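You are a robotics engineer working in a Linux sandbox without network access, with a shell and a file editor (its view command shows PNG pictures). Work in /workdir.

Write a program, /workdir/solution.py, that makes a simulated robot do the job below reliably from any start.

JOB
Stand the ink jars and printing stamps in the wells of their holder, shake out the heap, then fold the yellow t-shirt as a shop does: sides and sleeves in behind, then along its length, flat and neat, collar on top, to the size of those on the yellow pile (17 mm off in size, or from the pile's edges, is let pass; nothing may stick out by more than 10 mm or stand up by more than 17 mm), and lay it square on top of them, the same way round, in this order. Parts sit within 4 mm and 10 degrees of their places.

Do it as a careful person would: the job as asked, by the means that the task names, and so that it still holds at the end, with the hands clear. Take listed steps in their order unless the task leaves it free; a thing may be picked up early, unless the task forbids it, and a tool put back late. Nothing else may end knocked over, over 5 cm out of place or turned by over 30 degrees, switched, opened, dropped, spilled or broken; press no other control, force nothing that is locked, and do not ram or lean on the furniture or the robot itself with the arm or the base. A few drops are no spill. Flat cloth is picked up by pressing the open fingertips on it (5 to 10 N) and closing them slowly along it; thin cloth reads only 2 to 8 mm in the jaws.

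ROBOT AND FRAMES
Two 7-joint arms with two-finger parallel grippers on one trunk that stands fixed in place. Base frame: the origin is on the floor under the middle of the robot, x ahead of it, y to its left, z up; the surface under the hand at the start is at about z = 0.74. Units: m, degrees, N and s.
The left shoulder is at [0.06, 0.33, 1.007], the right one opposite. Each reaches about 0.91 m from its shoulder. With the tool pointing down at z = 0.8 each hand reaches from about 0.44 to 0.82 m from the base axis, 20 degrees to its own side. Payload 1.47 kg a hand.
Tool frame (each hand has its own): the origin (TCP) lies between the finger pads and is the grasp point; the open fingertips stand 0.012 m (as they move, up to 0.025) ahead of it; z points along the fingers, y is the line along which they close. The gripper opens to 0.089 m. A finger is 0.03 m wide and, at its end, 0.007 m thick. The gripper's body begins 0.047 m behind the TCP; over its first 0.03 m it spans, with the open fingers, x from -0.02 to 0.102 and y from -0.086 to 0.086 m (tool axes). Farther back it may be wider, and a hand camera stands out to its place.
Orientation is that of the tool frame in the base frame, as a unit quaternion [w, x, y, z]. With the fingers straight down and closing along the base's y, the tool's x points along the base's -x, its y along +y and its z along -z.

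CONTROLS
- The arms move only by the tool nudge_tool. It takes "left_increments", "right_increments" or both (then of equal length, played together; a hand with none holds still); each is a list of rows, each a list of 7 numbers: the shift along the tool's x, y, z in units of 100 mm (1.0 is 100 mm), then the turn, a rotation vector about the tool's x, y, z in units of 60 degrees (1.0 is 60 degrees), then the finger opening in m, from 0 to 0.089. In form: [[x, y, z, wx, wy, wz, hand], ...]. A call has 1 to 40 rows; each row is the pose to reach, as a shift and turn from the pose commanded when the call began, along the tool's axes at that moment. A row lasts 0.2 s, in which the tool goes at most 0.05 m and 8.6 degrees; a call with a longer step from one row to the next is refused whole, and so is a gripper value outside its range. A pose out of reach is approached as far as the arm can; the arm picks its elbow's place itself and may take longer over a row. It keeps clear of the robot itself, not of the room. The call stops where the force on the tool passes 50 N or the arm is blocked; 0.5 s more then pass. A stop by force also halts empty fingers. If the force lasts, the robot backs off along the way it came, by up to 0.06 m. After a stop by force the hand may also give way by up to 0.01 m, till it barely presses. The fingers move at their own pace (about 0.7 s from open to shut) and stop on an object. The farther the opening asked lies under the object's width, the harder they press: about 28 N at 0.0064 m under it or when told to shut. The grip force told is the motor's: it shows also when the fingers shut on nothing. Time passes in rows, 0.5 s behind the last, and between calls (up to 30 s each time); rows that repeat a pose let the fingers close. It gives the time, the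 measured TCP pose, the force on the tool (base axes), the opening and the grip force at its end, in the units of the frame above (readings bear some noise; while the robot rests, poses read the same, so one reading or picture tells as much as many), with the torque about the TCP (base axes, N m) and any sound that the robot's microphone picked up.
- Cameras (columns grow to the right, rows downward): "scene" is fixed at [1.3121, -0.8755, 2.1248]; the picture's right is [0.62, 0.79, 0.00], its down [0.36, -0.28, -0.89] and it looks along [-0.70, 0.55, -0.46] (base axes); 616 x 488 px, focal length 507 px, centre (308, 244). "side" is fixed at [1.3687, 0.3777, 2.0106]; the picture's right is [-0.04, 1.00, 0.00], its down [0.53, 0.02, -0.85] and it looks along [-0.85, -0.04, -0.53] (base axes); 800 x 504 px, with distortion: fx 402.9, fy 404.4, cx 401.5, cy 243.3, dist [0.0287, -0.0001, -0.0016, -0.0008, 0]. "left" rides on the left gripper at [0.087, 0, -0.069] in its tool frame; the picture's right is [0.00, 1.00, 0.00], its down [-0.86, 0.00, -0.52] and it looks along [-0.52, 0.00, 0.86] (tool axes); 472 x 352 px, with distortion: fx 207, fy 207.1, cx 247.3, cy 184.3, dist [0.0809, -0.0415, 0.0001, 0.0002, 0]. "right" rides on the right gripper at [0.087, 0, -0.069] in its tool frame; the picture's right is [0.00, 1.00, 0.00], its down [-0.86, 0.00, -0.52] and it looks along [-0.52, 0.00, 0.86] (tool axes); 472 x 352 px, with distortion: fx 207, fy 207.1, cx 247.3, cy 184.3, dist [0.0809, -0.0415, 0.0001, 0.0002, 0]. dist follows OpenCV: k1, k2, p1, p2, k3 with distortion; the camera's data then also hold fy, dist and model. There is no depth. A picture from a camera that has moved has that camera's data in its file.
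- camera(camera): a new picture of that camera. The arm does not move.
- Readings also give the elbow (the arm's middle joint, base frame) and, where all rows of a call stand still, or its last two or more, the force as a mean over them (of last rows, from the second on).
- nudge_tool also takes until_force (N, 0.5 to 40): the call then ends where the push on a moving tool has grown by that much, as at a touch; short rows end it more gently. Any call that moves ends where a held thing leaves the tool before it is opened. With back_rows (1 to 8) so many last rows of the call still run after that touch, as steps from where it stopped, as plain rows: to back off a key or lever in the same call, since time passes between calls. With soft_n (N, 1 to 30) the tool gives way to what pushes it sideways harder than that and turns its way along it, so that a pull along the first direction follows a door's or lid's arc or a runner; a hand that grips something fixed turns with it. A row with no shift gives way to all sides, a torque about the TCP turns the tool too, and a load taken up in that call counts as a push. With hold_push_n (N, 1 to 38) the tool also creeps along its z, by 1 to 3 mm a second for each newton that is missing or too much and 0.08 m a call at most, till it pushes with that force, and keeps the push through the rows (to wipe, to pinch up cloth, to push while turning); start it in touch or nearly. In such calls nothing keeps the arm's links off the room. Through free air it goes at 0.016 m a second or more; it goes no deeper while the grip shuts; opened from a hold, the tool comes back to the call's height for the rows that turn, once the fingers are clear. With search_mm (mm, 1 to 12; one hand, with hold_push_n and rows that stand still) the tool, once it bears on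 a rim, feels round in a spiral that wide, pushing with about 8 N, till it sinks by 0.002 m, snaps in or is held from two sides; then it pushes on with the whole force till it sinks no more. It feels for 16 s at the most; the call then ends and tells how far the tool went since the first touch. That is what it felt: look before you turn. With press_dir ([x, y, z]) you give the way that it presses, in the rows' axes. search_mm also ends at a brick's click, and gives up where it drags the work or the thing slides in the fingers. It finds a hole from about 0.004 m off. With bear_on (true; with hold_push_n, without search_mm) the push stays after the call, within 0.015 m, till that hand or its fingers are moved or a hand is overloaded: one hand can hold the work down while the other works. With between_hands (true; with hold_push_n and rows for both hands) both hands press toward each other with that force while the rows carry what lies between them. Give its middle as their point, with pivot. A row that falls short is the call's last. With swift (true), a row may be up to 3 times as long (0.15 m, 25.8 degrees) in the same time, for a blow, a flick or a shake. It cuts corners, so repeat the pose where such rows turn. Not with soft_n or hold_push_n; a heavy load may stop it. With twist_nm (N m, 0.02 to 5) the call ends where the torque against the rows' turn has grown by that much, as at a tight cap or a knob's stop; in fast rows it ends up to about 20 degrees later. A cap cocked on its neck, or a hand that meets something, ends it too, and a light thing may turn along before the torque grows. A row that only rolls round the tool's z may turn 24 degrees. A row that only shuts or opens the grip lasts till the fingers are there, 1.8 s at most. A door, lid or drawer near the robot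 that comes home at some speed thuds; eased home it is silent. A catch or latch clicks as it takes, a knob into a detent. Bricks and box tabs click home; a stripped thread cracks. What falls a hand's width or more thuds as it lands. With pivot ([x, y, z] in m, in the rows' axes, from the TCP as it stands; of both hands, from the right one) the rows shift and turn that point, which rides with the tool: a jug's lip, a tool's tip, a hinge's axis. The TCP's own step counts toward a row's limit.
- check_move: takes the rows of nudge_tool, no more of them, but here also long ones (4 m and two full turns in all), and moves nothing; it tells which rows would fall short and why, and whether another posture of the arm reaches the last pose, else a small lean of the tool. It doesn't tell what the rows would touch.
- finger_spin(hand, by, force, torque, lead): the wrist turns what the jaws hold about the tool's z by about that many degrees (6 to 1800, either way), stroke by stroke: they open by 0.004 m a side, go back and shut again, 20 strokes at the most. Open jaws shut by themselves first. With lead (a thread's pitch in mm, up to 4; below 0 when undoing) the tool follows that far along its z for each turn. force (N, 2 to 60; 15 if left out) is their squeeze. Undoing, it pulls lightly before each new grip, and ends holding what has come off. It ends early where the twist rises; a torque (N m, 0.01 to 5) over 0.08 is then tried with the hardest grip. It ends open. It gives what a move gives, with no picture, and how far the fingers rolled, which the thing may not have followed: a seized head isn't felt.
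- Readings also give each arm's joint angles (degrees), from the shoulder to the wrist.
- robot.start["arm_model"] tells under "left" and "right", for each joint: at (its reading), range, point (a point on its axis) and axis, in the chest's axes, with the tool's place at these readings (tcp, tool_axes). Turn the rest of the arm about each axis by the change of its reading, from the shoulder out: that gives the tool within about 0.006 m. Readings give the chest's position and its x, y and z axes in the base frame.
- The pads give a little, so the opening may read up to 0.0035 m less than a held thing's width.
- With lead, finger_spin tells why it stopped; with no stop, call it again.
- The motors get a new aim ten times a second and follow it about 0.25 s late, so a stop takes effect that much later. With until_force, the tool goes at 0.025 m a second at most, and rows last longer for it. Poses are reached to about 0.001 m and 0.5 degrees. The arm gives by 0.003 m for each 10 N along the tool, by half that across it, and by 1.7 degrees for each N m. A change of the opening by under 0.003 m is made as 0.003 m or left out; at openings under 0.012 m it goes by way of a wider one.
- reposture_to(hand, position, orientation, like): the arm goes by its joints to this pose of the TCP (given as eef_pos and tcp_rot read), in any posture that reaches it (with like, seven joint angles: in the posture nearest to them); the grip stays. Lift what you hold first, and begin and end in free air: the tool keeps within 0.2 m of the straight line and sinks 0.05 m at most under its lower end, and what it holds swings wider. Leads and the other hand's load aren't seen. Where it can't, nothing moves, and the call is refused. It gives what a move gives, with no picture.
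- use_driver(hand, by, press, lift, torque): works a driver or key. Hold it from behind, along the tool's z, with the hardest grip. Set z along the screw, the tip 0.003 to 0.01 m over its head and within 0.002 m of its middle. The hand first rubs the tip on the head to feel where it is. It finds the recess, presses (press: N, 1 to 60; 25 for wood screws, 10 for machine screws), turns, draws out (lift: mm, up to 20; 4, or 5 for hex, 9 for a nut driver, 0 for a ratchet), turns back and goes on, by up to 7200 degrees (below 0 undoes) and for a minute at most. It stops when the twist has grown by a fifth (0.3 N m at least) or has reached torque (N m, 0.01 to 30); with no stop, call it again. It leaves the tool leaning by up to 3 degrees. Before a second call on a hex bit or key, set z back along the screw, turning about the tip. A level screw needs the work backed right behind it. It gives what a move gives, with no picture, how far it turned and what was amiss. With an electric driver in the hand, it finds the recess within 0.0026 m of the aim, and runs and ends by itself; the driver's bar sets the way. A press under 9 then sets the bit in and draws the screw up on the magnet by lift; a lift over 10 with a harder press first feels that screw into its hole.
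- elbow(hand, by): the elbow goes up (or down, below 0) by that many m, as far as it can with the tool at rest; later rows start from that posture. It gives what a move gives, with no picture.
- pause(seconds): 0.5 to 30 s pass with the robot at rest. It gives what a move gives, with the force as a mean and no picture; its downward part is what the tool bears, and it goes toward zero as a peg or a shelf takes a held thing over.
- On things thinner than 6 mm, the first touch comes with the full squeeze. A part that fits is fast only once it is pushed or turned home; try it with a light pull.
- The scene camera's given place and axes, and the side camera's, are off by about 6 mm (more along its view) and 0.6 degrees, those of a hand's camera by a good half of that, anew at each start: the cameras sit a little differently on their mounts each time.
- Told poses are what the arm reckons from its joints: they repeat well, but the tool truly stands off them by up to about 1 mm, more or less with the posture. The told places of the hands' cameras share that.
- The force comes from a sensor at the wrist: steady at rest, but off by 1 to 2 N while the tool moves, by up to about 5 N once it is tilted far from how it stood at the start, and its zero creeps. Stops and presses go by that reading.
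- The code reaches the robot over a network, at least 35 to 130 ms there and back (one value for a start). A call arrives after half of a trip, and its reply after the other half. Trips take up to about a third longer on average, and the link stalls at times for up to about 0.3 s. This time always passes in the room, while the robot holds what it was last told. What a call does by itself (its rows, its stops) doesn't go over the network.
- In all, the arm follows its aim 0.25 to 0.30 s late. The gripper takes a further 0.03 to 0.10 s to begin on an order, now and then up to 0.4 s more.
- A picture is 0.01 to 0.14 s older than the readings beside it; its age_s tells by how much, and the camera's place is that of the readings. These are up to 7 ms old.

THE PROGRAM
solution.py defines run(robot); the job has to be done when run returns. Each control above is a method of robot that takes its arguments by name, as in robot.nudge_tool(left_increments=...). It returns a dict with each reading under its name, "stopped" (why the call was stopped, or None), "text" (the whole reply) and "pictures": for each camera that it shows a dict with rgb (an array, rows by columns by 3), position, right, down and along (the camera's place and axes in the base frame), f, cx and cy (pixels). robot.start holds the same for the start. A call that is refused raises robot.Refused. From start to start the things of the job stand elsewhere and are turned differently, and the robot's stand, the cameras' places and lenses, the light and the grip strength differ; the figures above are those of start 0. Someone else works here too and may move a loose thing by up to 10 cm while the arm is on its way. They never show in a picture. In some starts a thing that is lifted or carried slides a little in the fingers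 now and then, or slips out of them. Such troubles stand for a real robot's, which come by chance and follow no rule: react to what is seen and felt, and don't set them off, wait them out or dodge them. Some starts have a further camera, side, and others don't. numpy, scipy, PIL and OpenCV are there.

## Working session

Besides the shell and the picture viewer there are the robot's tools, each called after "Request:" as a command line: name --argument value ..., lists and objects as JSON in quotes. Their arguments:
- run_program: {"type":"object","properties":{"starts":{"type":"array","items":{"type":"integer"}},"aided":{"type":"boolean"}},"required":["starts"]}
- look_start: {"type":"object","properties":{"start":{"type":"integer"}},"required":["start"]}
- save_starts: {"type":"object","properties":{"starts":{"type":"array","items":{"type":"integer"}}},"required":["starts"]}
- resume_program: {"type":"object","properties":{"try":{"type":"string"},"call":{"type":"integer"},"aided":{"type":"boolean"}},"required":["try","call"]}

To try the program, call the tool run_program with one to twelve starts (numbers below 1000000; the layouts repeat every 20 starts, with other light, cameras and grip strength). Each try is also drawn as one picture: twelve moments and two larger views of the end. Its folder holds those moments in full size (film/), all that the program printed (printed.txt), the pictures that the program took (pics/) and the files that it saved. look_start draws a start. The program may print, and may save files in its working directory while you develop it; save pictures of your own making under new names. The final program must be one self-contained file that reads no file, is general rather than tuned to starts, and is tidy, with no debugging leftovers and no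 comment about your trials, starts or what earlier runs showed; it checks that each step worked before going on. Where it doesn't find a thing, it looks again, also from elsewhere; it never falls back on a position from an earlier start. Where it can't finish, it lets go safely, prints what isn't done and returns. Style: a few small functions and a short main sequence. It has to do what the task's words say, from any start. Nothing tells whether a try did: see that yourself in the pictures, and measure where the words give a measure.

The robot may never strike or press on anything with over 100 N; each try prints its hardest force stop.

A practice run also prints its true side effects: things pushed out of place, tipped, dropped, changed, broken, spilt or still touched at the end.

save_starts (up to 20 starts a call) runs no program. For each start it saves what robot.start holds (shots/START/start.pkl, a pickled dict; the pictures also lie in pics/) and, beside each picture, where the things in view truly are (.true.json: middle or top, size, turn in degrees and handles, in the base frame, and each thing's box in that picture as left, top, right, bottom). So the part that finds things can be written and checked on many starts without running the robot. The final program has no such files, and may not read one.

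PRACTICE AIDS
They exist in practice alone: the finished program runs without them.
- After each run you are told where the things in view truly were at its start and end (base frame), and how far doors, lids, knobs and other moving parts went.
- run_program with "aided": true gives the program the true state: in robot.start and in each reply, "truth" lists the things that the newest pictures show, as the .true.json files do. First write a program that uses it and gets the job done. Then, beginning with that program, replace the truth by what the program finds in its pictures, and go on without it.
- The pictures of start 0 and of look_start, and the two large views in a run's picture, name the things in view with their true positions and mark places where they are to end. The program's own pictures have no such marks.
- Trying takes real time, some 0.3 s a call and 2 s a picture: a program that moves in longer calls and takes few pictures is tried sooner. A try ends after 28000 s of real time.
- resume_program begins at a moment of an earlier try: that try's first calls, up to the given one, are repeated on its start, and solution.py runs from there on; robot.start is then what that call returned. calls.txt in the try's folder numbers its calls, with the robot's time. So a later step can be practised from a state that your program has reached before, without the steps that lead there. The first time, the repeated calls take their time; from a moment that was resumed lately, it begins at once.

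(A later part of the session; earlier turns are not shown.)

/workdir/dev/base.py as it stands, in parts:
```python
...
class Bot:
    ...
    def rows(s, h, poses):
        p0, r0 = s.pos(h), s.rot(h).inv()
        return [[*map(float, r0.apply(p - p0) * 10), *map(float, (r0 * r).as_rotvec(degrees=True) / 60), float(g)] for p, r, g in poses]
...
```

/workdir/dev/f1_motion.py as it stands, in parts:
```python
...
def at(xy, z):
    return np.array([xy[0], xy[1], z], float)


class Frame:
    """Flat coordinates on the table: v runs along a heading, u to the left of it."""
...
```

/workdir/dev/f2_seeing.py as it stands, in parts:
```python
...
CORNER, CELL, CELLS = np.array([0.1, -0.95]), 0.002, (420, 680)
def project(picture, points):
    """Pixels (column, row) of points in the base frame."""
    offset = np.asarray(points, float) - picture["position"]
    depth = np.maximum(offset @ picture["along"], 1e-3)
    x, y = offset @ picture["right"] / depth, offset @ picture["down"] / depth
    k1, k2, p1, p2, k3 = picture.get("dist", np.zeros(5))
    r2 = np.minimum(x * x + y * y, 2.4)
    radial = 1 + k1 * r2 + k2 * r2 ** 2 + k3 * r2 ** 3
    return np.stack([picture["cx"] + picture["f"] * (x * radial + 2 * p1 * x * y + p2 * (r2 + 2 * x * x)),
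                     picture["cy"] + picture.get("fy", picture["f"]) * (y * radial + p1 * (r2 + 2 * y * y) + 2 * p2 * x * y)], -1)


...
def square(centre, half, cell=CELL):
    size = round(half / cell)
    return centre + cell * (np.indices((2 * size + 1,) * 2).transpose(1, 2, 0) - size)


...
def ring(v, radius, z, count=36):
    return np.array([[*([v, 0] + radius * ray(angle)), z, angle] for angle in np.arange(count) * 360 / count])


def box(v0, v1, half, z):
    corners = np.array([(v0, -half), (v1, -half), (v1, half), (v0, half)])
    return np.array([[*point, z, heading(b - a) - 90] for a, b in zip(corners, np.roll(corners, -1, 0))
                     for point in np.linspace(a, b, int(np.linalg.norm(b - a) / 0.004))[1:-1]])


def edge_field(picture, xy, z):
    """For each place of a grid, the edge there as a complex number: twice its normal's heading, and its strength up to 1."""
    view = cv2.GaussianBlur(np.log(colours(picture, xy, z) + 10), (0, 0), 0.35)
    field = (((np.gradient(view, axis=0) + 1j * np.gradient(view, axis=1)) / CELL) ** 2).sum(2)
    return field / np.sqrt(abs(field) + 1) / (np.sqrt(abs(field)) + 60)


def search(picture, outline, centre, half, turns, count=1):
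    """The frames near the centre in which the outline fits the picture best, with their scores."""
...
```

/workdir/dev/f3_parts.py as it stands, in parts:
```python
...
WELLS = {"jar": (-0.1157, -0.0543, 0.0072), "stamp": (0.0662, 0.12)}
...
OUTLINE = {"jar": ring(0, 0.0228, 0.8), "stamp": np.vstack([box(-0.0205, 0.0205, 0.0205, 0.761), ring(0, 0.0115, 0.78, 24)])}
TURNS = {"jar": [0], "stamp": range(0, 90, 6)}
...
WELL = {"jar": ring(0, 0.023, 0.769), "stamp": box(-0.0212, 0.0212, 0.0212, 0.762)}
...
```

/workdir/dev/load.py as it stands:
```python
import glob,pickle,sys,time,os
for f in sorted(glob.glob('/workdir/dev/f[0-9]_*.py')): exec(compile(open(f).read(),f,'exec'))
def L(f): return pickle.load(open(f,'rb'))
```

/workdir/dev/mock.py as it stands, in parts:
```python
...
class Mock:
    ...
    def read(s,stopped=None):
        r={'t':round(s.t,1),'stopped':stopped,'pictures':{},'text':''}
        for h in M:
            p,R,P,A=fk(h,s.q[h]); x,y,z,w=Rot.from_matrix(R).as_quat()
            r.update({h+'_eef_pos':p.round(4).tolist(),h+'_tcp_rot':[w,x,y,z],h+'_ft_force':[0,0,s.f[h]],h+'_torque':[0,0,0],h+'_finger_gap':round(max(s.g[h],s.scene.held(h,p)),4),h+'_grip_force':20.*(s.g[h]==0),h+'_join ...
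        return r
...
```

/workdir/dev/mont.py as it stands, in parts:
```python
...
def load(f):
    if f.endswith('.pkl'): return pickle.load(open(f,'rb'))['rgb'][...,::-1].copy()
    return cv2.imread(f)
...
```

```bash
cd /workdir; cat > /tmp/t.py <<'E'
exec(open('/workdir/dev/load.py').read())
ims=[]
for f in ['runs/015_start8/shot_008_rawpart.pkl','runs/015_start8/shot_010_rawpart.pkl','runs/015_start16/shot_010_rawpart.pkl','runs/015_start16/shot_013_rawbadpart.pkl']:
    try: p=L(f)
    except Exception as e: print(f,e); continue
    ims.append(p['rgb'][...,::-1])
    for t in p['all']:
        if 'stamp' in t['name'] and 'holder' not in t['name']:
            c=np.array(t.get('centre',t.get('middle'))[:2]); 
            print(f[-30:],t['name'],c,{k:v for k,v in t.items() if k in('yaw','turn','yaw_deg')}, [(np.round(1000*(fr.origin-c),1).tolist(),fr.course,round(s,2)) for fr,s in search(p,OUTLINE['stamp'],c,0.04,TURNS['stamp'])])
cv2.imwrite('v/a.png',np.hstack(ims[:3]))
E
python3 /tmp/t.py; grep -v "^  \[" runs/015_start16/log.txt | cut -c1-100 | head -30; sed -n 30,45p runs/015_start8/log.txt | cut -c1-150
```

```text
15_start8/shot_008_rawpart.pkl printing stamp [0.516 0.133] {'yaw': -90.0} [([0.0, 2.0], 0, np.float64(0.43))]
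15_start8/shot_008_rawpart.pkl printing stamp [0.572 0.133] {'yaw': -90.0} [([0.0, 2.0], 0, np.float64(0.57))]
15_start8/shot_010_rawpart.pkl printing stamp [0.516 0.133] {'yaw': -90.0} [([-14.0, -18.0], 84, np.float64(0.32))]
15_start8/shot_010_rawpart.pkl printing stamp [0.572 0.133] {'yaw': -90.0} [([-2.0, 2.0], 0, np.float64(0.42))]
5_start16/shot_010_rawpart.pkl printing stamp [0.516 0.133] {'yaw': -90.0} [([14.0, -14.0], 78, np.float64(0.33))]
5_start16/shot_010_rawpart.pkl printing stamp [0.572 0.133] {'yaw': -90.0} [([-2.0, 0.0], 0, np.float64(0.4))]
tart16/shot_013_rawbadpart.pkl printing stamp [0.516 0.133] {'yaw': -90.0} [([-2.0, 0.0], 0, np.float64(0.3))]
tart16/shot_013_rawbadpart.pkl printing stamp [0.572 0.133] {'yaw': -90.0} [([-2.0, 0.0], 0, np.float64(0.43))]
SNAP 1 rawstart call 3 0.851 t 9.7 real 12
SNAP 2 rawstart call 5 0.851 t 11.7 real 16
SNAP 3 rawstart call 7 0.851 t 17.2 real 23
SNAP 4 start call 10 0.851 t 23.0 real 31
calibrate F(0.4402,0.2460,-0.2)
shift {'left': [4.2, 1.8, -1.6], 'right': [-7.4, -0.8, 15.4]}
SNAP 5 rawstart call 13 0.851 t 30.0 real 40
SNAP 6 rawstart call 16 0.851 t 34.4 real 46
SNAP 7 rawstart call 20 0.851 t 38.7 real 53
lower_into True
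SNAP 8 rawpart call 30 0.851 t 53.9 real 76
SNAP 9 rawpart call 33 0.851 t 58.5 real 82
SNAP 10 rawpart call 37 0.851 t 62.9 real 89
TROUBLE seat 37 a thing has been moved
SNAP 11 rawbadpart call 40 0.851 t 67.5 real 95
SNAP 12 rawbadpart call 43 0.851 t 71.8 real 101
SNAP 13 rawbadpart call 47 0.851 t 74.6 real 106
TROUBLE seat 47 a thing has been moved
SNAP 14 rawbadpart call 50 0.851 t 78.9 real 112
SNAP 15 rawbadpart call 53 0.851 t 83.2 real 118
TROUBLE seat 53 a thing has been moved
SNAP 16 rawbadpart call 56 0.851 t 87.6 real 124
SNAP 17 rawbadpart call 59 0.851 t 91.6 real 130
SNAP 18 rawbadpart call 63 0.851 t 94.5 real 134
TROUBLE seat 63 a thing has been moved
SNAP 19 rawbadpart call 66 0.851 t 98.7 real 140
SNAP 20 rawbadpart call 69 0.851 t 103.2 real 147
SNAP 21 rawbadpart call 73 0.851 t 106.2 real 151
TROUBLE seat 73 a thing has been moved
SNAP 22 rawbadpart call 76 0.851 t 110.9 real 156
lower_into True
  [28 2s t=49.9 ] L[0.384,0.2462,0.9013] g0.0609 F[-0.4,0.2,0.2] T[-0.02,-0.06,0.01] q[23,-22,-8,150,-4,52,17]
  [29 3s t=52.9 ] L[0.4404,0.1189,0.9536] g0.0609 F[-0.7,0.6,-0.2] T[-0.09,-0.1,-0.03] q[24,1,12,118,-13,71,130]
SNAP 8 rawpart call 30 0.851 t 52.9 real 74
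  [31 4s t=56.5 ] L[0.506,0.2469,0.8904] g0.0609 F[-0.1,-0.1,-0.1] T[0.01,-0.02,0.01] q[-11,3,22,128,-1,50,12]
  [32 1s t=57.6 ] L[0.5054,0.2459,0.8378] g0.0887 F[-0.2,-0.2,-0.1] T[0.03,-0.03,0.0] q[-10,9,21,130,-5,42,14]
SNAP 9 rawpart call 33 0.851 t 57.6 real 80
  [34 1s t=58.6 ] L[0.5047,0.2465,0.8762] g0.0887 F[-0.9,-0.3,-0.5] T[0.04,-0.14,-0.01] q[-11,4,22,129,-2,48,12]
  [35 2s t=59.7 ] L[0.5158,0.1348,0.8817] g0.0887 F[-0.9,-0.1,-0.1] T[0.01,-0.14,0.01] q[-7,12,32,118,-9,51,30]
  [36 1s t=60.5 ] L[0.516,0.1359,0.8581] g0.0887 F[-0.2,-0.2,-0.5] T[0.03,-0.02,0.0] q[-7,15,31,120,-10,48,31]
SNAP 10 rawpart call 37 0.851 t 60.5 real 85
TROUBLE seat 37 a thing has been moved
  [38 2s t=62.0 ] L[0.5155,0.1368,0.8916] g0.0887 F[-0.5,-0.4,0.2] T[0.05,-0.07,0.01] q[-7,11,32,118,-8,52,29]
  [39 3s t=65.3 ] L[0.4396,0.2542,0.9449] g0.0887 F[-0.1,-0.6,0.0] T[0.1,-0.02,0.0] q[7,-15,-3,138,17,58,-95]
SNAP 11 rawbadpart call 40 0.851 t 65.3 real 92
  [41 4s t=68.6 ] L[0.5061,0.2456,0.8825] g0.0887 F[-0.2,-0.1,-0.1] T[0.01,-0.03,0.0] q[-23,4,34,128,-3,48,13]
```

View /workdir/v/a.png

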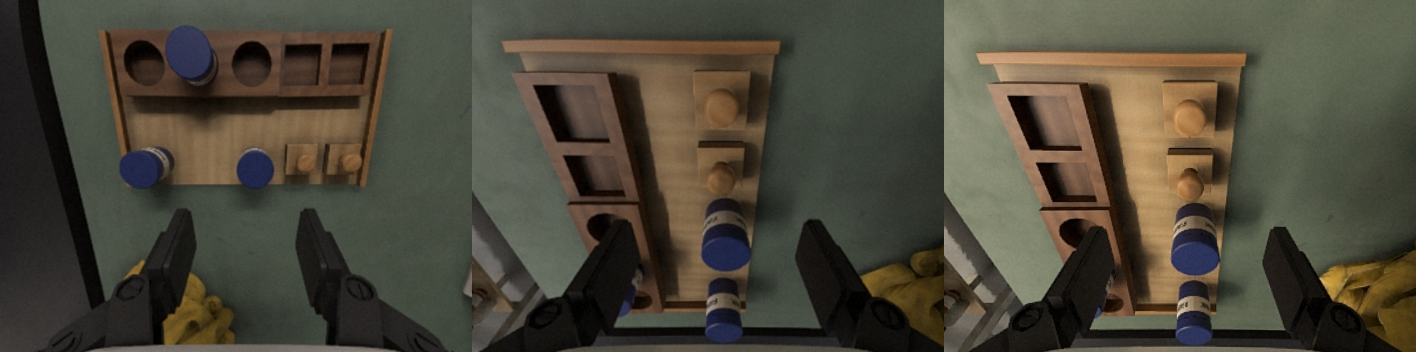

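```bash
cd /workdir; cat > /tmp/t.py <<'E'
exec(open('/workdir/dev/load.py').read())
import re
def scoreat(p,outline,c,turn,rad=0.005):
    xy=square(c,0.04); tot=0
    for z in set(outline[:,2]):
        field=np.fft.fft2(edge_field(p,xy,z)); rows=outline[outline[:,2]==z]; k=np.zeros(field.shape,complex)
        np.add.at(k,tuple(np.round(Frame((0,0),turn).xy(rows[:,1],rows[:,0])/CELL).astype(int).T),np.exp(2j*np.radians(rows[:,3]+turn)))
        tot=tot+field*np.fft.fft2(k).conj()
    s=np.fft.ifft2(tot).real/len(outline); d=np.linalg.norm(xy-c,axis=2)
    return s[d<rad].max(), s[d>0.009].max()
R={}
for f in sorted(glob.glob('runs/015_*/shot_*raw*.pkl')):
    p=L(f)
    if not p.get('all') or p['position'][2]>0.95 or int(f.split('shot_')[1][:3])>30: continue
    tcp=p['position']+0.087*(-0.857*p['down']*-1*0+0)  # unused
    ax=-0.857*np.array(p['down'])-0.515*np.array(p['along']); tcp=p['position']-0.087*ax
    for t in p['all']:
        c=np.array(t.get('centre',t.get('middle'))[:2])
        if t['name']=='printing stamp' and np.linalg.norm(c-tcp[:2])<0.01 and c[1]<0.2:
            if 'ex' not in R: R['ex']=1; print(t)
            for z in (0.776,0.78,0.783,0.786,0.79):
                o=np.vstack([box(-0.0205,0.0205,0.0205,0.761),ring(0,0.0115,z,24)]); R.setdefault(z,[]).append(scoreat(p,o,c,0))
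    for kind in WELLS:
        for v in WELLS[kind]:
            h=[t for t in p['all'] if 'holder' in t['name']]
            if not h: continue
            c=np.array(h[0]['centre'][:2])+[v,0]
            if np.linalg.norm(c-tcp[:2])<0.01 and p['position'][2]>0.895: R.setdefault(kind,[]).append(scoreat(p,WELL[kind],c,0))
R.pop('ex')
for k,v in R.items(): v=np.array(v); print(k,len(v),'true',np.percentile(v[:,0],[0,10,50]).round(2),'other',np.percentile(v[:,1],[50,90,100]).round(2),'wins',(v[:,0]>v[:,1]).mean().round(2))
E
python3 /tmp/t.py; grep -h shift runs/015_*/log.txt
```

```text
{'name': 'printing stamp', 'centre': [0.572, 0.133, 0.767], 'size': [0.041, 0.041, 0.044], 'yaw': -90.0, 'tilt': 0, 'foot_top_z': [0.745, 0.789]}
jar 33 true [0.68 0.72 0.78] other [0.32 0.4  0.44] wins 1.0
stamp 66 true [0.09 0.22 0.73] other [0.62 0.7  0.73] wins 0.64
0.776 42 true [0.22 0.24 0.28] other [0.3  0.36 0.39] wins 0.36
0.78 42 true [0.26 0.26 0.29] other [0.3  0.35 0.39] wins 0.55
0.783 42 true [0.29 0.3  0.35] other [0.29 0.35 0.43] wins 0.83
0.786 42 true [0.29 0.31 0.34] other [0.3  0.34 0.41] wins 0.93
0.79 42 true [0.26 0.29 0.32] other [0.3  0.33 0.36] wins 0.81
shift {'left': [-2.1, 1.8, -1.4], 'right': [-3.9, -0.2, 6.6]}
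shift {'left': [-2.7, 0.7, -2.2], 'right': [-5.0, 4.8, 2.6]}
shift {'left': [-1.2, 3.0, -1.0], 'right': [-3.0, -3.3, 7.7]}
shift {'left': [-3.8, -0.4, -3.9], 'right': [0.2, -1.1, -0.5]}
shift {'left': [-2.3, 0.5, 4.5], 'right': [-3.8, 2.4, -0.6]}
shift {'left': [4.2, 1.8, -1.6], 'right': [-7.4, -0.8, 15.4]}
shift {'left': [-1.8, -0.0, 2.4], 'right': [-11.7, 5.9, 10.6]}
shift {'left': [4.5, -2.3, 6.9], 'right': [-1.7, 1.2, -0.9]}
shift {'left': [2.0, 5.3, -6.2], 'right': [-4.3, 2.2, 10.7]}
shift {'left': [-1.4, 7.0, 3.8], 'right': [-2.3, -0.6, 3.7]}
shift {'left': [-3.4, 1.1, -0.3], 'right': [-1.7, 1.7, -0.5]}
shift {'left': [-4.3, 2.5, 4.0], 'right': [-2.6, 5.5, 2.9]}
```

```bash
cd /workdir; cat > /tmp/t.py <<'E'
exec(open('/workdir/dev/load.py').read())
for d in sorted(glob.glob('runs/01[2-5]_*')):
    seen={}
    for f in sorted(glob.glob(d+'/shot_*.pkl')):
        p=L(f)
        for t in p.get('all') or []:
            if 't-shirt' in t['name'] and 'pile' not in t['name']: continue
            c=t.get('centre',t.get('middle'))
            if not c: continue
            if t['name'] in('printing stamp','ink jar'):
                if min(abs(c[1]-0.246),abs(c[1]-0.134))>0.009 or (abs(c[1]-.134)<.009 and min(abs(c[0]-x) for x in (.315,.383,.451,.516,.572))>0.006): print(d,f[-22:],t['name'],c)
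            elif 'pile' not in t['name']:
                if t['name'] in seen and np.linalg.norm(np.subtract(c,seen[t['name']]))>0.008: print(d,f[-22:],t['name'],seen[t['name']],c)
                seen[t['name']]=c
print({t['name'] for t in p['all']})
E
python3 /tmp/t.py | cut -c1-140 | awk '{k=$1 $3 $4 $5 $6; if(!(k in s)){s[k]=1;print}}' | head -40
```

```text
runs/012_start10 t10/shot_001_rawo1.pkl fabric ink jar [0.315, 0.128, 0.775] [0.383, 0.14, 0.775]
runs/012_start10 t10/shot_001_rawo1.pkl fabric ink jar [0.383, 0.14, 0.775] [0.451, 0.128, 0.775]
runs/012_start10 t10/shot_002_rawo2.pkl fabric ink jar [0.451, 0.128, 0.775] [0.315, 0.128, 0.775]
runs/012_start10 t10/shot_003_rawo3.pkl fabric ink jar [0.325, 0.245, 0.781] [0.402, 0.16, 0.775]
runs/012_start10 t10/shot_003_rawo3.pkl fabric ink jar [0.402, 0.16, 0.775] [0.451, 0.128, 0.775]
runs/012_start10 t10/shot_005_rawo4.pkl fabric ink jar [0.448, 0.248, 0.781] [0.327, 0.245, 0.781]
runs/012_start10 t10/shot_005_rawo4.pkl fabric ink jar [0.327, 0.245, 0.781] [0.405, 0.16, 0.775]
runs/012_start10 t10/shot_005_rawo4.pkl fabric ink jar [0.405, 0.16, 0.775] [0.449, 0.246, 0.781]
runs/012_start10 t10/shot_006_pile0.pkl fabric ink jar [0.449, 0.246, 0.781] [0.327, 0.245, 0.781]
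runs/012_start11 t11/shot_001_rawo1.pkl fabric ink jar [0.315, 0.128, 0.775] [0.383, 0.14, 0.775]
runs/012_start11 t11/shot_001_rawo1.pkl fabric ink jar [0.383, 0.14, 0.775] [0.451, 0.128, 0.775]
runs/012_start11 t11/shot_002_rawo2.pkl fabric ink jar [0.451, 0.128, 0.775] [0.315, 0.128, 0.775]
runs/012_start11 t11/shot_003_rawo3.pkl fabric ink jar [0.324, 0.249, 0.781] [0.386, 0.249, 0.781]
runs/012_start11 t11/shot_003_rawo3.pkl fabric ink jar [0.386, 0.249, 0.781] [0.451, 0.128, 0.775]
runs/012_start11 t11/shot_005_rawo4.pkl fabric ink jar [0.447, 0.25, 0.781] [0.323, 0.248, 0.781]
runs/012_start11 t11/shot_005_rawo4.pkl fabric ink jar [0.323, 0.248, 0.781] [0.385, 0.247, 0.781]
runs/012_start11 t11/shot_005_rawo4.pkl fabric ink jar [0.385, 0.247, 0.781] [0.447, 0.247, 0.781]
runs/012_start12 t12/shot_001_rawo1.pkl fabric ink jar [0.315, 0.128, 0.775] [0.383, 0.14, 0.775]
runs/012_start12 t12/shot_001_rawo1.pkl fabric ink jar [0.383, 0.14, 0.775] [0.451, 0.128, 0.775]
runs/012_start12 t12/shot_002_rawo2.pkl fabric ink jar [0.451, 0.128, 0.775] [0.315, 0.128, 0.775]
runs/012_start12 2/shot_004_rawheld.pkl fabric ink jar [0.324, 0.247, 0.805] [0.383, 0.14, 0.775]
runs/012_start12 12/shot_005_rawpre.pkl fabric ink jar [0.325, 0.246, 0.781] [0.383, 0.14, 0.775]
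runs/012_start12 2/shot_006_rawheld.pkl fabric ink jar [0.387, 0.246, 0.807] [0.451, 0.128, 0.775]
runs/012_start12 12/shot_010_rawpre.pkl fabric ink jar [0.449, 0.247, 0.808] [0.325, 0.246, 0.781]
runs/012_start13 t13/shot_001_rawo1.pkl fabric ink jar [0.315, 0.128, 0.775] [0.383, 0.14, 0.775]
runs/012_start13 t13/shot_001_rawo1.pkl fabric ink jar [0.383, 0.14, 0.775] [0.451, 0.128, 0.775]
runs/012_start13 t13/shot_002_rawo2.pkl fabric ink jar [0.451, 0.128, 0.775] [0.315, 0.128, 0.775]
runs/012_start13 t13/shot_003_rawo3.pkl fabric ink jar [0.325, 0.246, 0.781] [0.387, 0.246, 0.781]
runs/012_start13 t13/shot_003_rawo3.pkl fabric ink jar [0.387, 0.246, 0.781] [0.451, 0.128, 0.775]
runs/012_start13 t13/shot_005_rawo4.pkl fabric ink jar [0.449, 0.245, 0.781] [0.325, 0.246, 0.781]
runs/012_start14 t14/shot_001_rawo1.pkl fabric ink jar [0.315, 0.128, 0.775] [0.383, 0.14, 0.775]
runs/012_start14 t14/shot_001_rawo1.pkl fabric ink jar [0.383, 0.14, 0.775] [0.451, 0.128, 0.775]
runs/012_start14 t14/shot_002_rawo2.pkl fabric ink jar [0.451, 0.128, 0.775] [0.315, 0.128, 0.775]
runs/012_start15 t15/shot_001_rawo1.pkl fabric ink jar [0.315, 0.128, 0.775] [0.383, 0.14, 0.775]
runs/012_start15 t15/shot_001_rawo1.pkl fabric ink jar [0.383, 0.14, 0.775] [0.451, 0.128, 0.775]
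runs/012_start15 t15/shot_002_rawo2.pkl fabric ink jar [0.451, 0.128, 0.775] [0.315, 0.128, 0.775]
runs/012_start15 t15/shot_003_rawo3.pkl fabric ink jar [0.324, 0.246, 0.781] [0.387, 0.245, 0.781]
runs/012_start15 t15/shot_003_rawo3.pkl fabric ink jar [0.387, 0.245, 0.781] [0.451, 0.128, 0.775]
runs/012_start15 t15/shot_005_rawo4.pkl fabric ink jar [0.448, 0.246, 0.781] [0.324, 0.246, 0.781]
runs/012_start17 t17/shot_001_rawo1.pkl fabric ink jar [0.315, 0.128, 0.775] [0.383, 0.14, 0.775]Traceback (most recent call last):
  File "/tmp/t.py", line 13, in <module>
    if t['name'] in seen and np.linalg.norm(np.subtract(c,seen[t['name']]))>0.008: print(d,f[-22:],t['name'],seen[t['name']],c)
                                                                                   ~~~~~^^^^^^^^^^^^^^^^^^^^^^^^^^^^^^^^^^^^^^^
BrokenPipeError: [Errno 32] Broken pipe
```

```bash
cd /workdir; sed -i "s/'ink jar')/'fabric ink jar')/; s/01\[2-5\]/01[3-5]/" /tmp/t.py; python3 /tmp/t.py | cut -c1-140 | awk '{k=$1 $3 $4 $5 $6; if(!(k in s)){s[k]=1;print}}' | head -14; cat runs/015_start8/printed.txt | head -20
```

```text
runs/013_start12 /shot_006_rawstart.pkl fabric ink jar [0.399, 0.166, 0.775]
runs/013_start16 6/shot_016_rawpart.pkl fabric ink jar [0.363, 0.166, 0.775]
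runs/013_start16 6/shot_019_rawpart.pkl fabric ink jar [0.358, 0.163, 0.775]
runs/013_start2 hot_011_rawbadpart.pkl printing stamp [0.493, 0.178, 0.767]
runs/013_start7 /shot_006_rawstart.pkl fabric ink jar [0.395, 0.168, 0.775]
runs/013_start8 8/shot_017_rawpart.pkl printing stamp [0.508, 0.134, 0.767]
runs/014_start12 2/shot_039_rawpart.pkl fabric ink jar [0.35, 0.175, 0.775]
runs/014_start12 hot_040_rawbadpart.pkl fabric ink jar [0.351, 0.177, 0.775]
runs/014_start14 4/shot_049_rawpart.pkl printing stamp [0.51, 0.131, 0.767]
runs/014_start14 4/shot_057_rawpart.pkl printing stamp [0.51, 0.13, 0.767]
runs/014_start14 4/shot_061_rawpart.pkl printing stamp [0.51, 0.129, 0.767]
runs/014_start14 4/shot_065_rawpart.pkl printing stamp [0.509, 0.128, 0.767]
runs/014_start14 t14/shot_069_pile0.pkl printing stamp [0.509, 0.129, 0.767]
runs/014_start15 hot_020_rawbadpart.pkl printing stamp [0.574, 0.162, 0.767]
```

```bash
cd /workdir; H=0.3 python3 dev/sheet.py v/a.png 380 1530 $(ls runs/015_start{0,1,16,17}/shot_*_A.pkl | head -4) / $(for s in 0 1 16 17; do ls runs/015_start$s/shot_*_B.pkl | head -1; done); python3 - <<'E'
import json,glob
for f in glob.glob('/workdir/shots/0/pics/*side*.true.json'):
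    d=json.load(open(f)); 
    for t in (d if isinstance(d,list) else d.get('things',d)): print({k:v for k,v in t.items() if k in('name','centre','size','yaw','top_z')})
E
for s in 0 1 17; do grep -A12 "_*A call" runs/015_start$s/log.txt | head -16 | sed -E 's/ T\[[^]]*\] q\[[^]]*\]//g' | cut -c1-170 | sed -n '2,3p;9,13p'; done
```

```text
{'name': 'fabric ink jar', 'centre': [0.315, 0.128, 0.775], 'size': [0.045, 0.045, 0.06], 'yaw': -90.0}
{'name': 'fabric ink jar', 'centre': [0.383, 0.14, 0.775], 'size': [0.045, 0.045, 0.06], 'yaw': -90.0}
{'name': 'fabric ink jar', 'centre': [0.451, 0.128, 0.775], 'size': [0.045, 0.045, 0.06], 'yaw': -90.0}
{'name': 'printing stamp', 'centre': [0.516, 0.133, 0.767], 'size': [0.041, 0.041, 0.044], 'yaw': -90.0}
{'name': 'printing stamp', 'centre': [0.572, 0.133, 0.767], 'size': [0.041, 0.041, 0.044], 'yaw': -90.0}
{'name': 'yellow t-shirt', 'centre': [0.323, -0.133, 0.772], 'top_z': 0.851}
{'name': 'ink holder', 'centre': [0.44, 0.246, 0.757], 'size': [0.066, 0.3, 0.024], 'yaw': -90.0}
{'name': 'ink board', 'centre': [0.44, 0.188, 0.748], 'size': [0.19, 0.34, 0.017], 'yaw': -90.0}
find_hem F(0.5651,-0.2072,179.5)
is_face_up False
  [139 21s t=227.2 ] L[0.541,-0.0744,0.7689] g0.0053 F[1.2,0.0,4.1] R[0.5398,-0.3412,0.7679] g0.0046 F[1.2,0.3,5.1]
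  [140 45s t=231.0 ] L[0.399,-0.1256,1.2027] g0.0024 F[0.4,-0.1,-0.6] R[0.633,-0.2482,1.2035] g0.0046 F[-0.5,0.1,-0.2]
  [141 58s t=236.9 ] L[0.3126,-0.3007,0.7763] g0.0024 F[-0.5,0.9,1.8] R[0.5486,-0.4183,0.7743] g0.0046 F[0.4,0.8,2.2]
  [142 18s t=239.4 ] L[0.2987,-0.3288,0.8036] g0.0301 F[0.1,0.0,0.5] R[0.534,-0.4467,0.8033] g0.0297 F[-0.3,0.2,0.3]
  [143 2s t=240.8 ] L[0.2946,-0.3164,0.912] g0.0301 F[-0.1,-0.1,-0.3] R[0.5332,-0.4473,0.905] g0.0297 F[-0.2,0.4,-0.1]
find_hem F(0.5580,-0.2110,179.2)
is_face_up False
  [156 10s t=241.9 ] L[0.5442,-0.0776,0.7684] g0.0267 F[-0.7,0.1,5.9] R[0.5404,-0.3438,0.7673] g0.0267 F[-1.2,0.8,5.8]
  [157 19s t=243.3 ] L[0.5347,-0.0777,0.7685] g0.0035 F[2.0,-0.3,5.3] R[0.5313,-0.3438,0.7675] g0.004 F[1.7,1.4,4.5]
  [158 53s t=246.9 ] L[0.3987,-0.1219,1.2038] g0.002 F[0.1,-0.3,-0.3] R[0.6348,-0.2481,1.203] g0.0032 F[-0.5,0.5,0.1]
  [159 67s t=252.7 ] L[0.3134,-0.3005,0.7745] g0.002 F[0.4,-0.4,0.5] R[0.5475,-0.4197,0.7737] g0.0032 F[0.5,0.5,0.3]
  [160 17s t=254.5 ] L[0.2977,-0.3294,0.8035] g0.03 F[0.0,-0.7,0.0] R[0.5332,-0.4487,0.8041] g0.0295 F[0.1,0.2,-0.4]
find_hem F(0.2858,-0.2044,0.2)
is_face_up False
  [222 62s t=332.5 ] L[0.4943,-0.0503,1.2039] g0.0047 F[0.0,-0.6,0.0] R[0.4766,-0.3204,1.2015] g0.0062 F[-0.2,0.1,-0.6]
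  [223 90s t=338.5 ] L[0.6855,-0.0692,0.775] g0.0047 F[-0.5,0.1,0.6] R[0.6709,-0.3307,0.7752] g0.0066 F[-0.9,0.2,2.5]
  [224 31s t=340.9 ] L[0.7155,-0.0699,0.8076] g0.0296 F[-0.2,0.0,-0.1] R[0.7026,-0.333,0.8043] g0.0296 F[-0.5,0.0,0.0]
  [225 4s t=342.9 ] L[0.7144,-0.0698,0.9102] g0.0296 F[-0.3,-0.1,0.1] R[0.7019,-0.3333,0.904] g0.0296 F[-0.4,0.2,0.0]
  [226 3s t=345.1 ] L[0.7143,-0.0697,0.9124] g0.0296 F[-0.4,-0.2,-0.3] R[0.7021,-0.3324,0.8924] g0.0889 F[-0.3,-0.1,-0.2]
```

View /workdir/v/a.png

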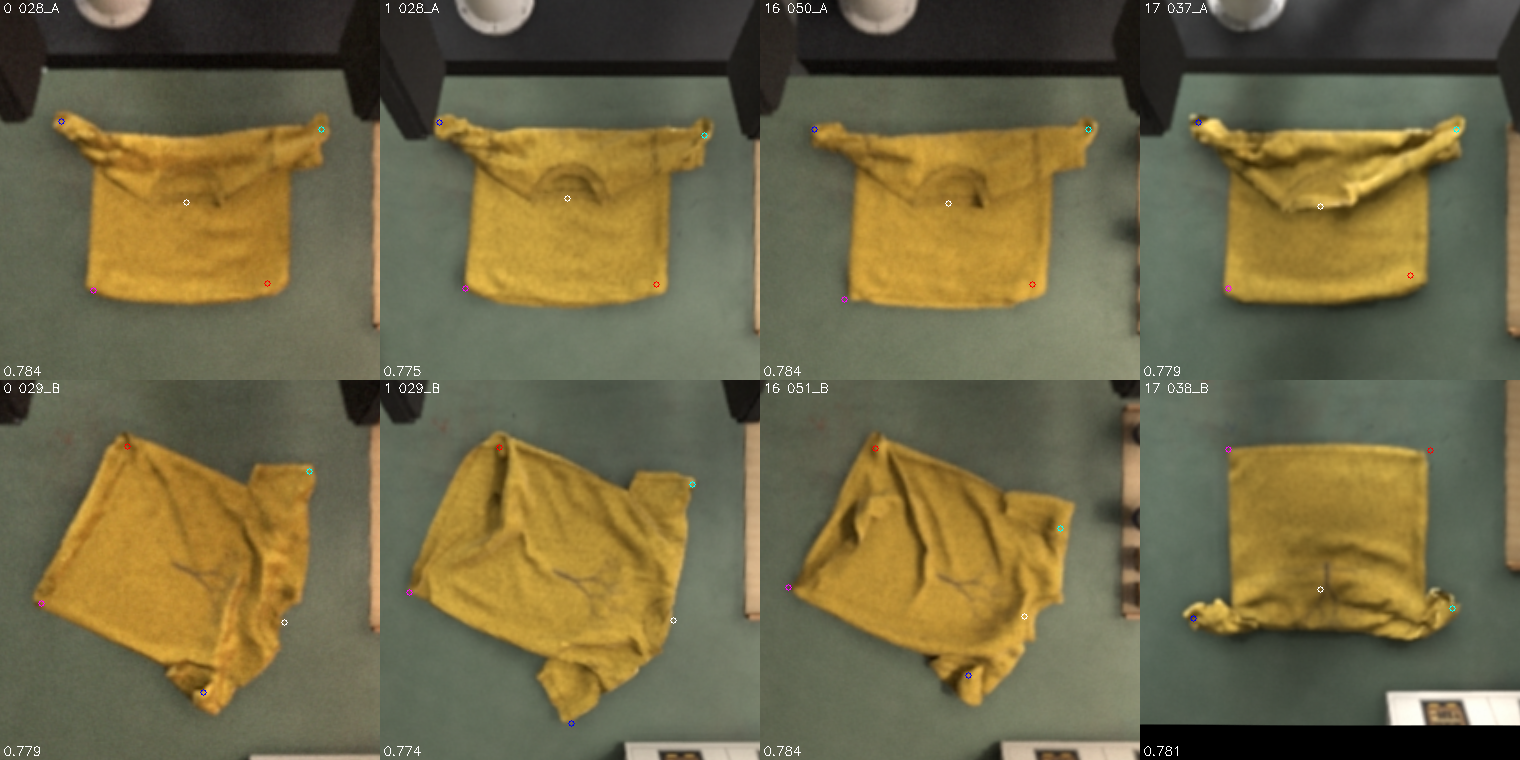

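```bash
cd /workdir; grep -A22 "SNAP 37 A" runs/015_start17/log.txt | sed -E 's/ T\[[^]]*\] q\[[^]]*\]//g' | cut -c1-170; H=0.22 python3 dev/sheet.py v/a.png 380 1530 $(for s in 0 2 ; do ls runs/015_start$s/shot_*_heap.pkl | tail -1; done) ; H=0.3 python3 dev/sheet.py v/b.png 380 1530 $(for s in 2 4 ; do ls runs/015_start$s/shot_*_A.pkl | head -1; done); python3 -c "
import cv2,numpy as np
cv2.imwrite('v/a.png',np.hstack([cv2.imread('v/a.png'),cv2.imread('v/b.png')]))"
```

```text
SNAP 37 A call 216 0.779 t 319.1 real 775
find_hem F(0.2858,-0.2044,0.2)
is_face_up False
  [217 5s t=323.0 ] R[0.3032,-0.3378,0.8927] g0.0889 F[-0.3,0.0,0.0]
  [218 2s t=324.7 ] L[0.3016,-0.0711,0.9047] g0.03 F[-0.6,-0.6,0.1]
  [219 5s t=325.9 ] L[0.3016,-0.0705,0.8046] g0.0269 F[-0.2,-0.2,0.0] R[0.3029,-0.3379,0.8045] g0.0269 F[-0.2,0.0,-0.6]
  [220 20s t=327.3 ] L[0.3032,-0.072,0.7699] g0.0273 F[-0.2,1.0,6.1] R[0.305,-0.3373,0.7698] g0.0273 F[0.0,-0.1,6.2]
  [221 29s t=328.7 ] L[0.312,-0.0726,0.7695] g0.0055 F[-2.6,-0.4,6.7] R[0.3151,-0.3374,0.77] g0.007 F[-3.0,0.6,9.4]
  [222 62s t=332.5 ] L[0.4943,-0.0503,1.2039] g0.0047 F[0.0,-0.6,0.0] R[0.4766,-0.3204,1.2015] g0.0062 F[-0.2,0.1,-0.6]
  [223 90s t=338.5 ] L[0.6855,-0.0692,0.775] g0.0047 F[-0.5,0.1,0.6] R[0.6709,-0.3307,0.7752] g0.0066 F[-0.9,0.2,2.5]
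  [224 31s t=340.9 ] L[0.7155,-0.0699,0.8076] g0.0296 F[-0.2,0.0,-0.1] R[0.7026,-0.333,0.8043] g0.0296 F[-0.5,0.0,0.0]
  [225 4s t=342.9 ] L[0.7144,-0.0698,0.9102] g0.0296 F[-0.3,-0.1,0.1] R[0.7019,-0.3333,0.904] g0.0296 F[-0.4,0.2,0.0]
  [226 3s t=345.1 ] L[0.7143,-0.0697,0.9124] g0.0296 F[-0.4,-0.2,-0.3] R[0.7021,-0.3324,0.8924] g0.0889 F[-0.3,-0.1,-0.2]
  [227 4s t=347.9 ] L[0.3597,0.4,1.0247] g0.0296 F[-0.4,0.0,-0.2]
  [228 5s t=350.6 ] R[0.4146,-0.1998,1.2461] g0.0889 F[-0.7,0.9,0.6]
SNAP 38 B call 229 0.781 t 350.6 real 1037
find_hem F(0.4131,-0.2021,359.7)
is_face_up True
  [230 3s t=353.1 ] R[0.4289,-0.3356,0.892] g0.0889 F[-0.4,0.0,0.2]
  [231 3s t=355.7 ] L[0.4309,-0.0671,0.9045] g0.0296 F[-0.4,0.1,0.4]
  [232 3s t=358.2 ] L[0.43,-0.0702,0.8051] g0.0265 F[-0.1,0.1,0.2] R[0.4286,-0.3346,0.8051] g0.0269 F[-0.2,0.1,0.1]
  [233 8s t=359.6 ] L[0.4313,-0.0693,0.7679] g0.0265 F[-0.9,-0.1,3.2] R[0.4298,-0.3359,0.7675] g0.0269 F[-0.3,0.7,3.9]
  [234 10s t=360.4 ] L[0.4315,-0.0692,0.7676] g0.0265 F[-0.9,-0.1,5.3] R[0.4296,-0.336,0.7674] g0.0269 F[-0.7,1.3,4.6]
```

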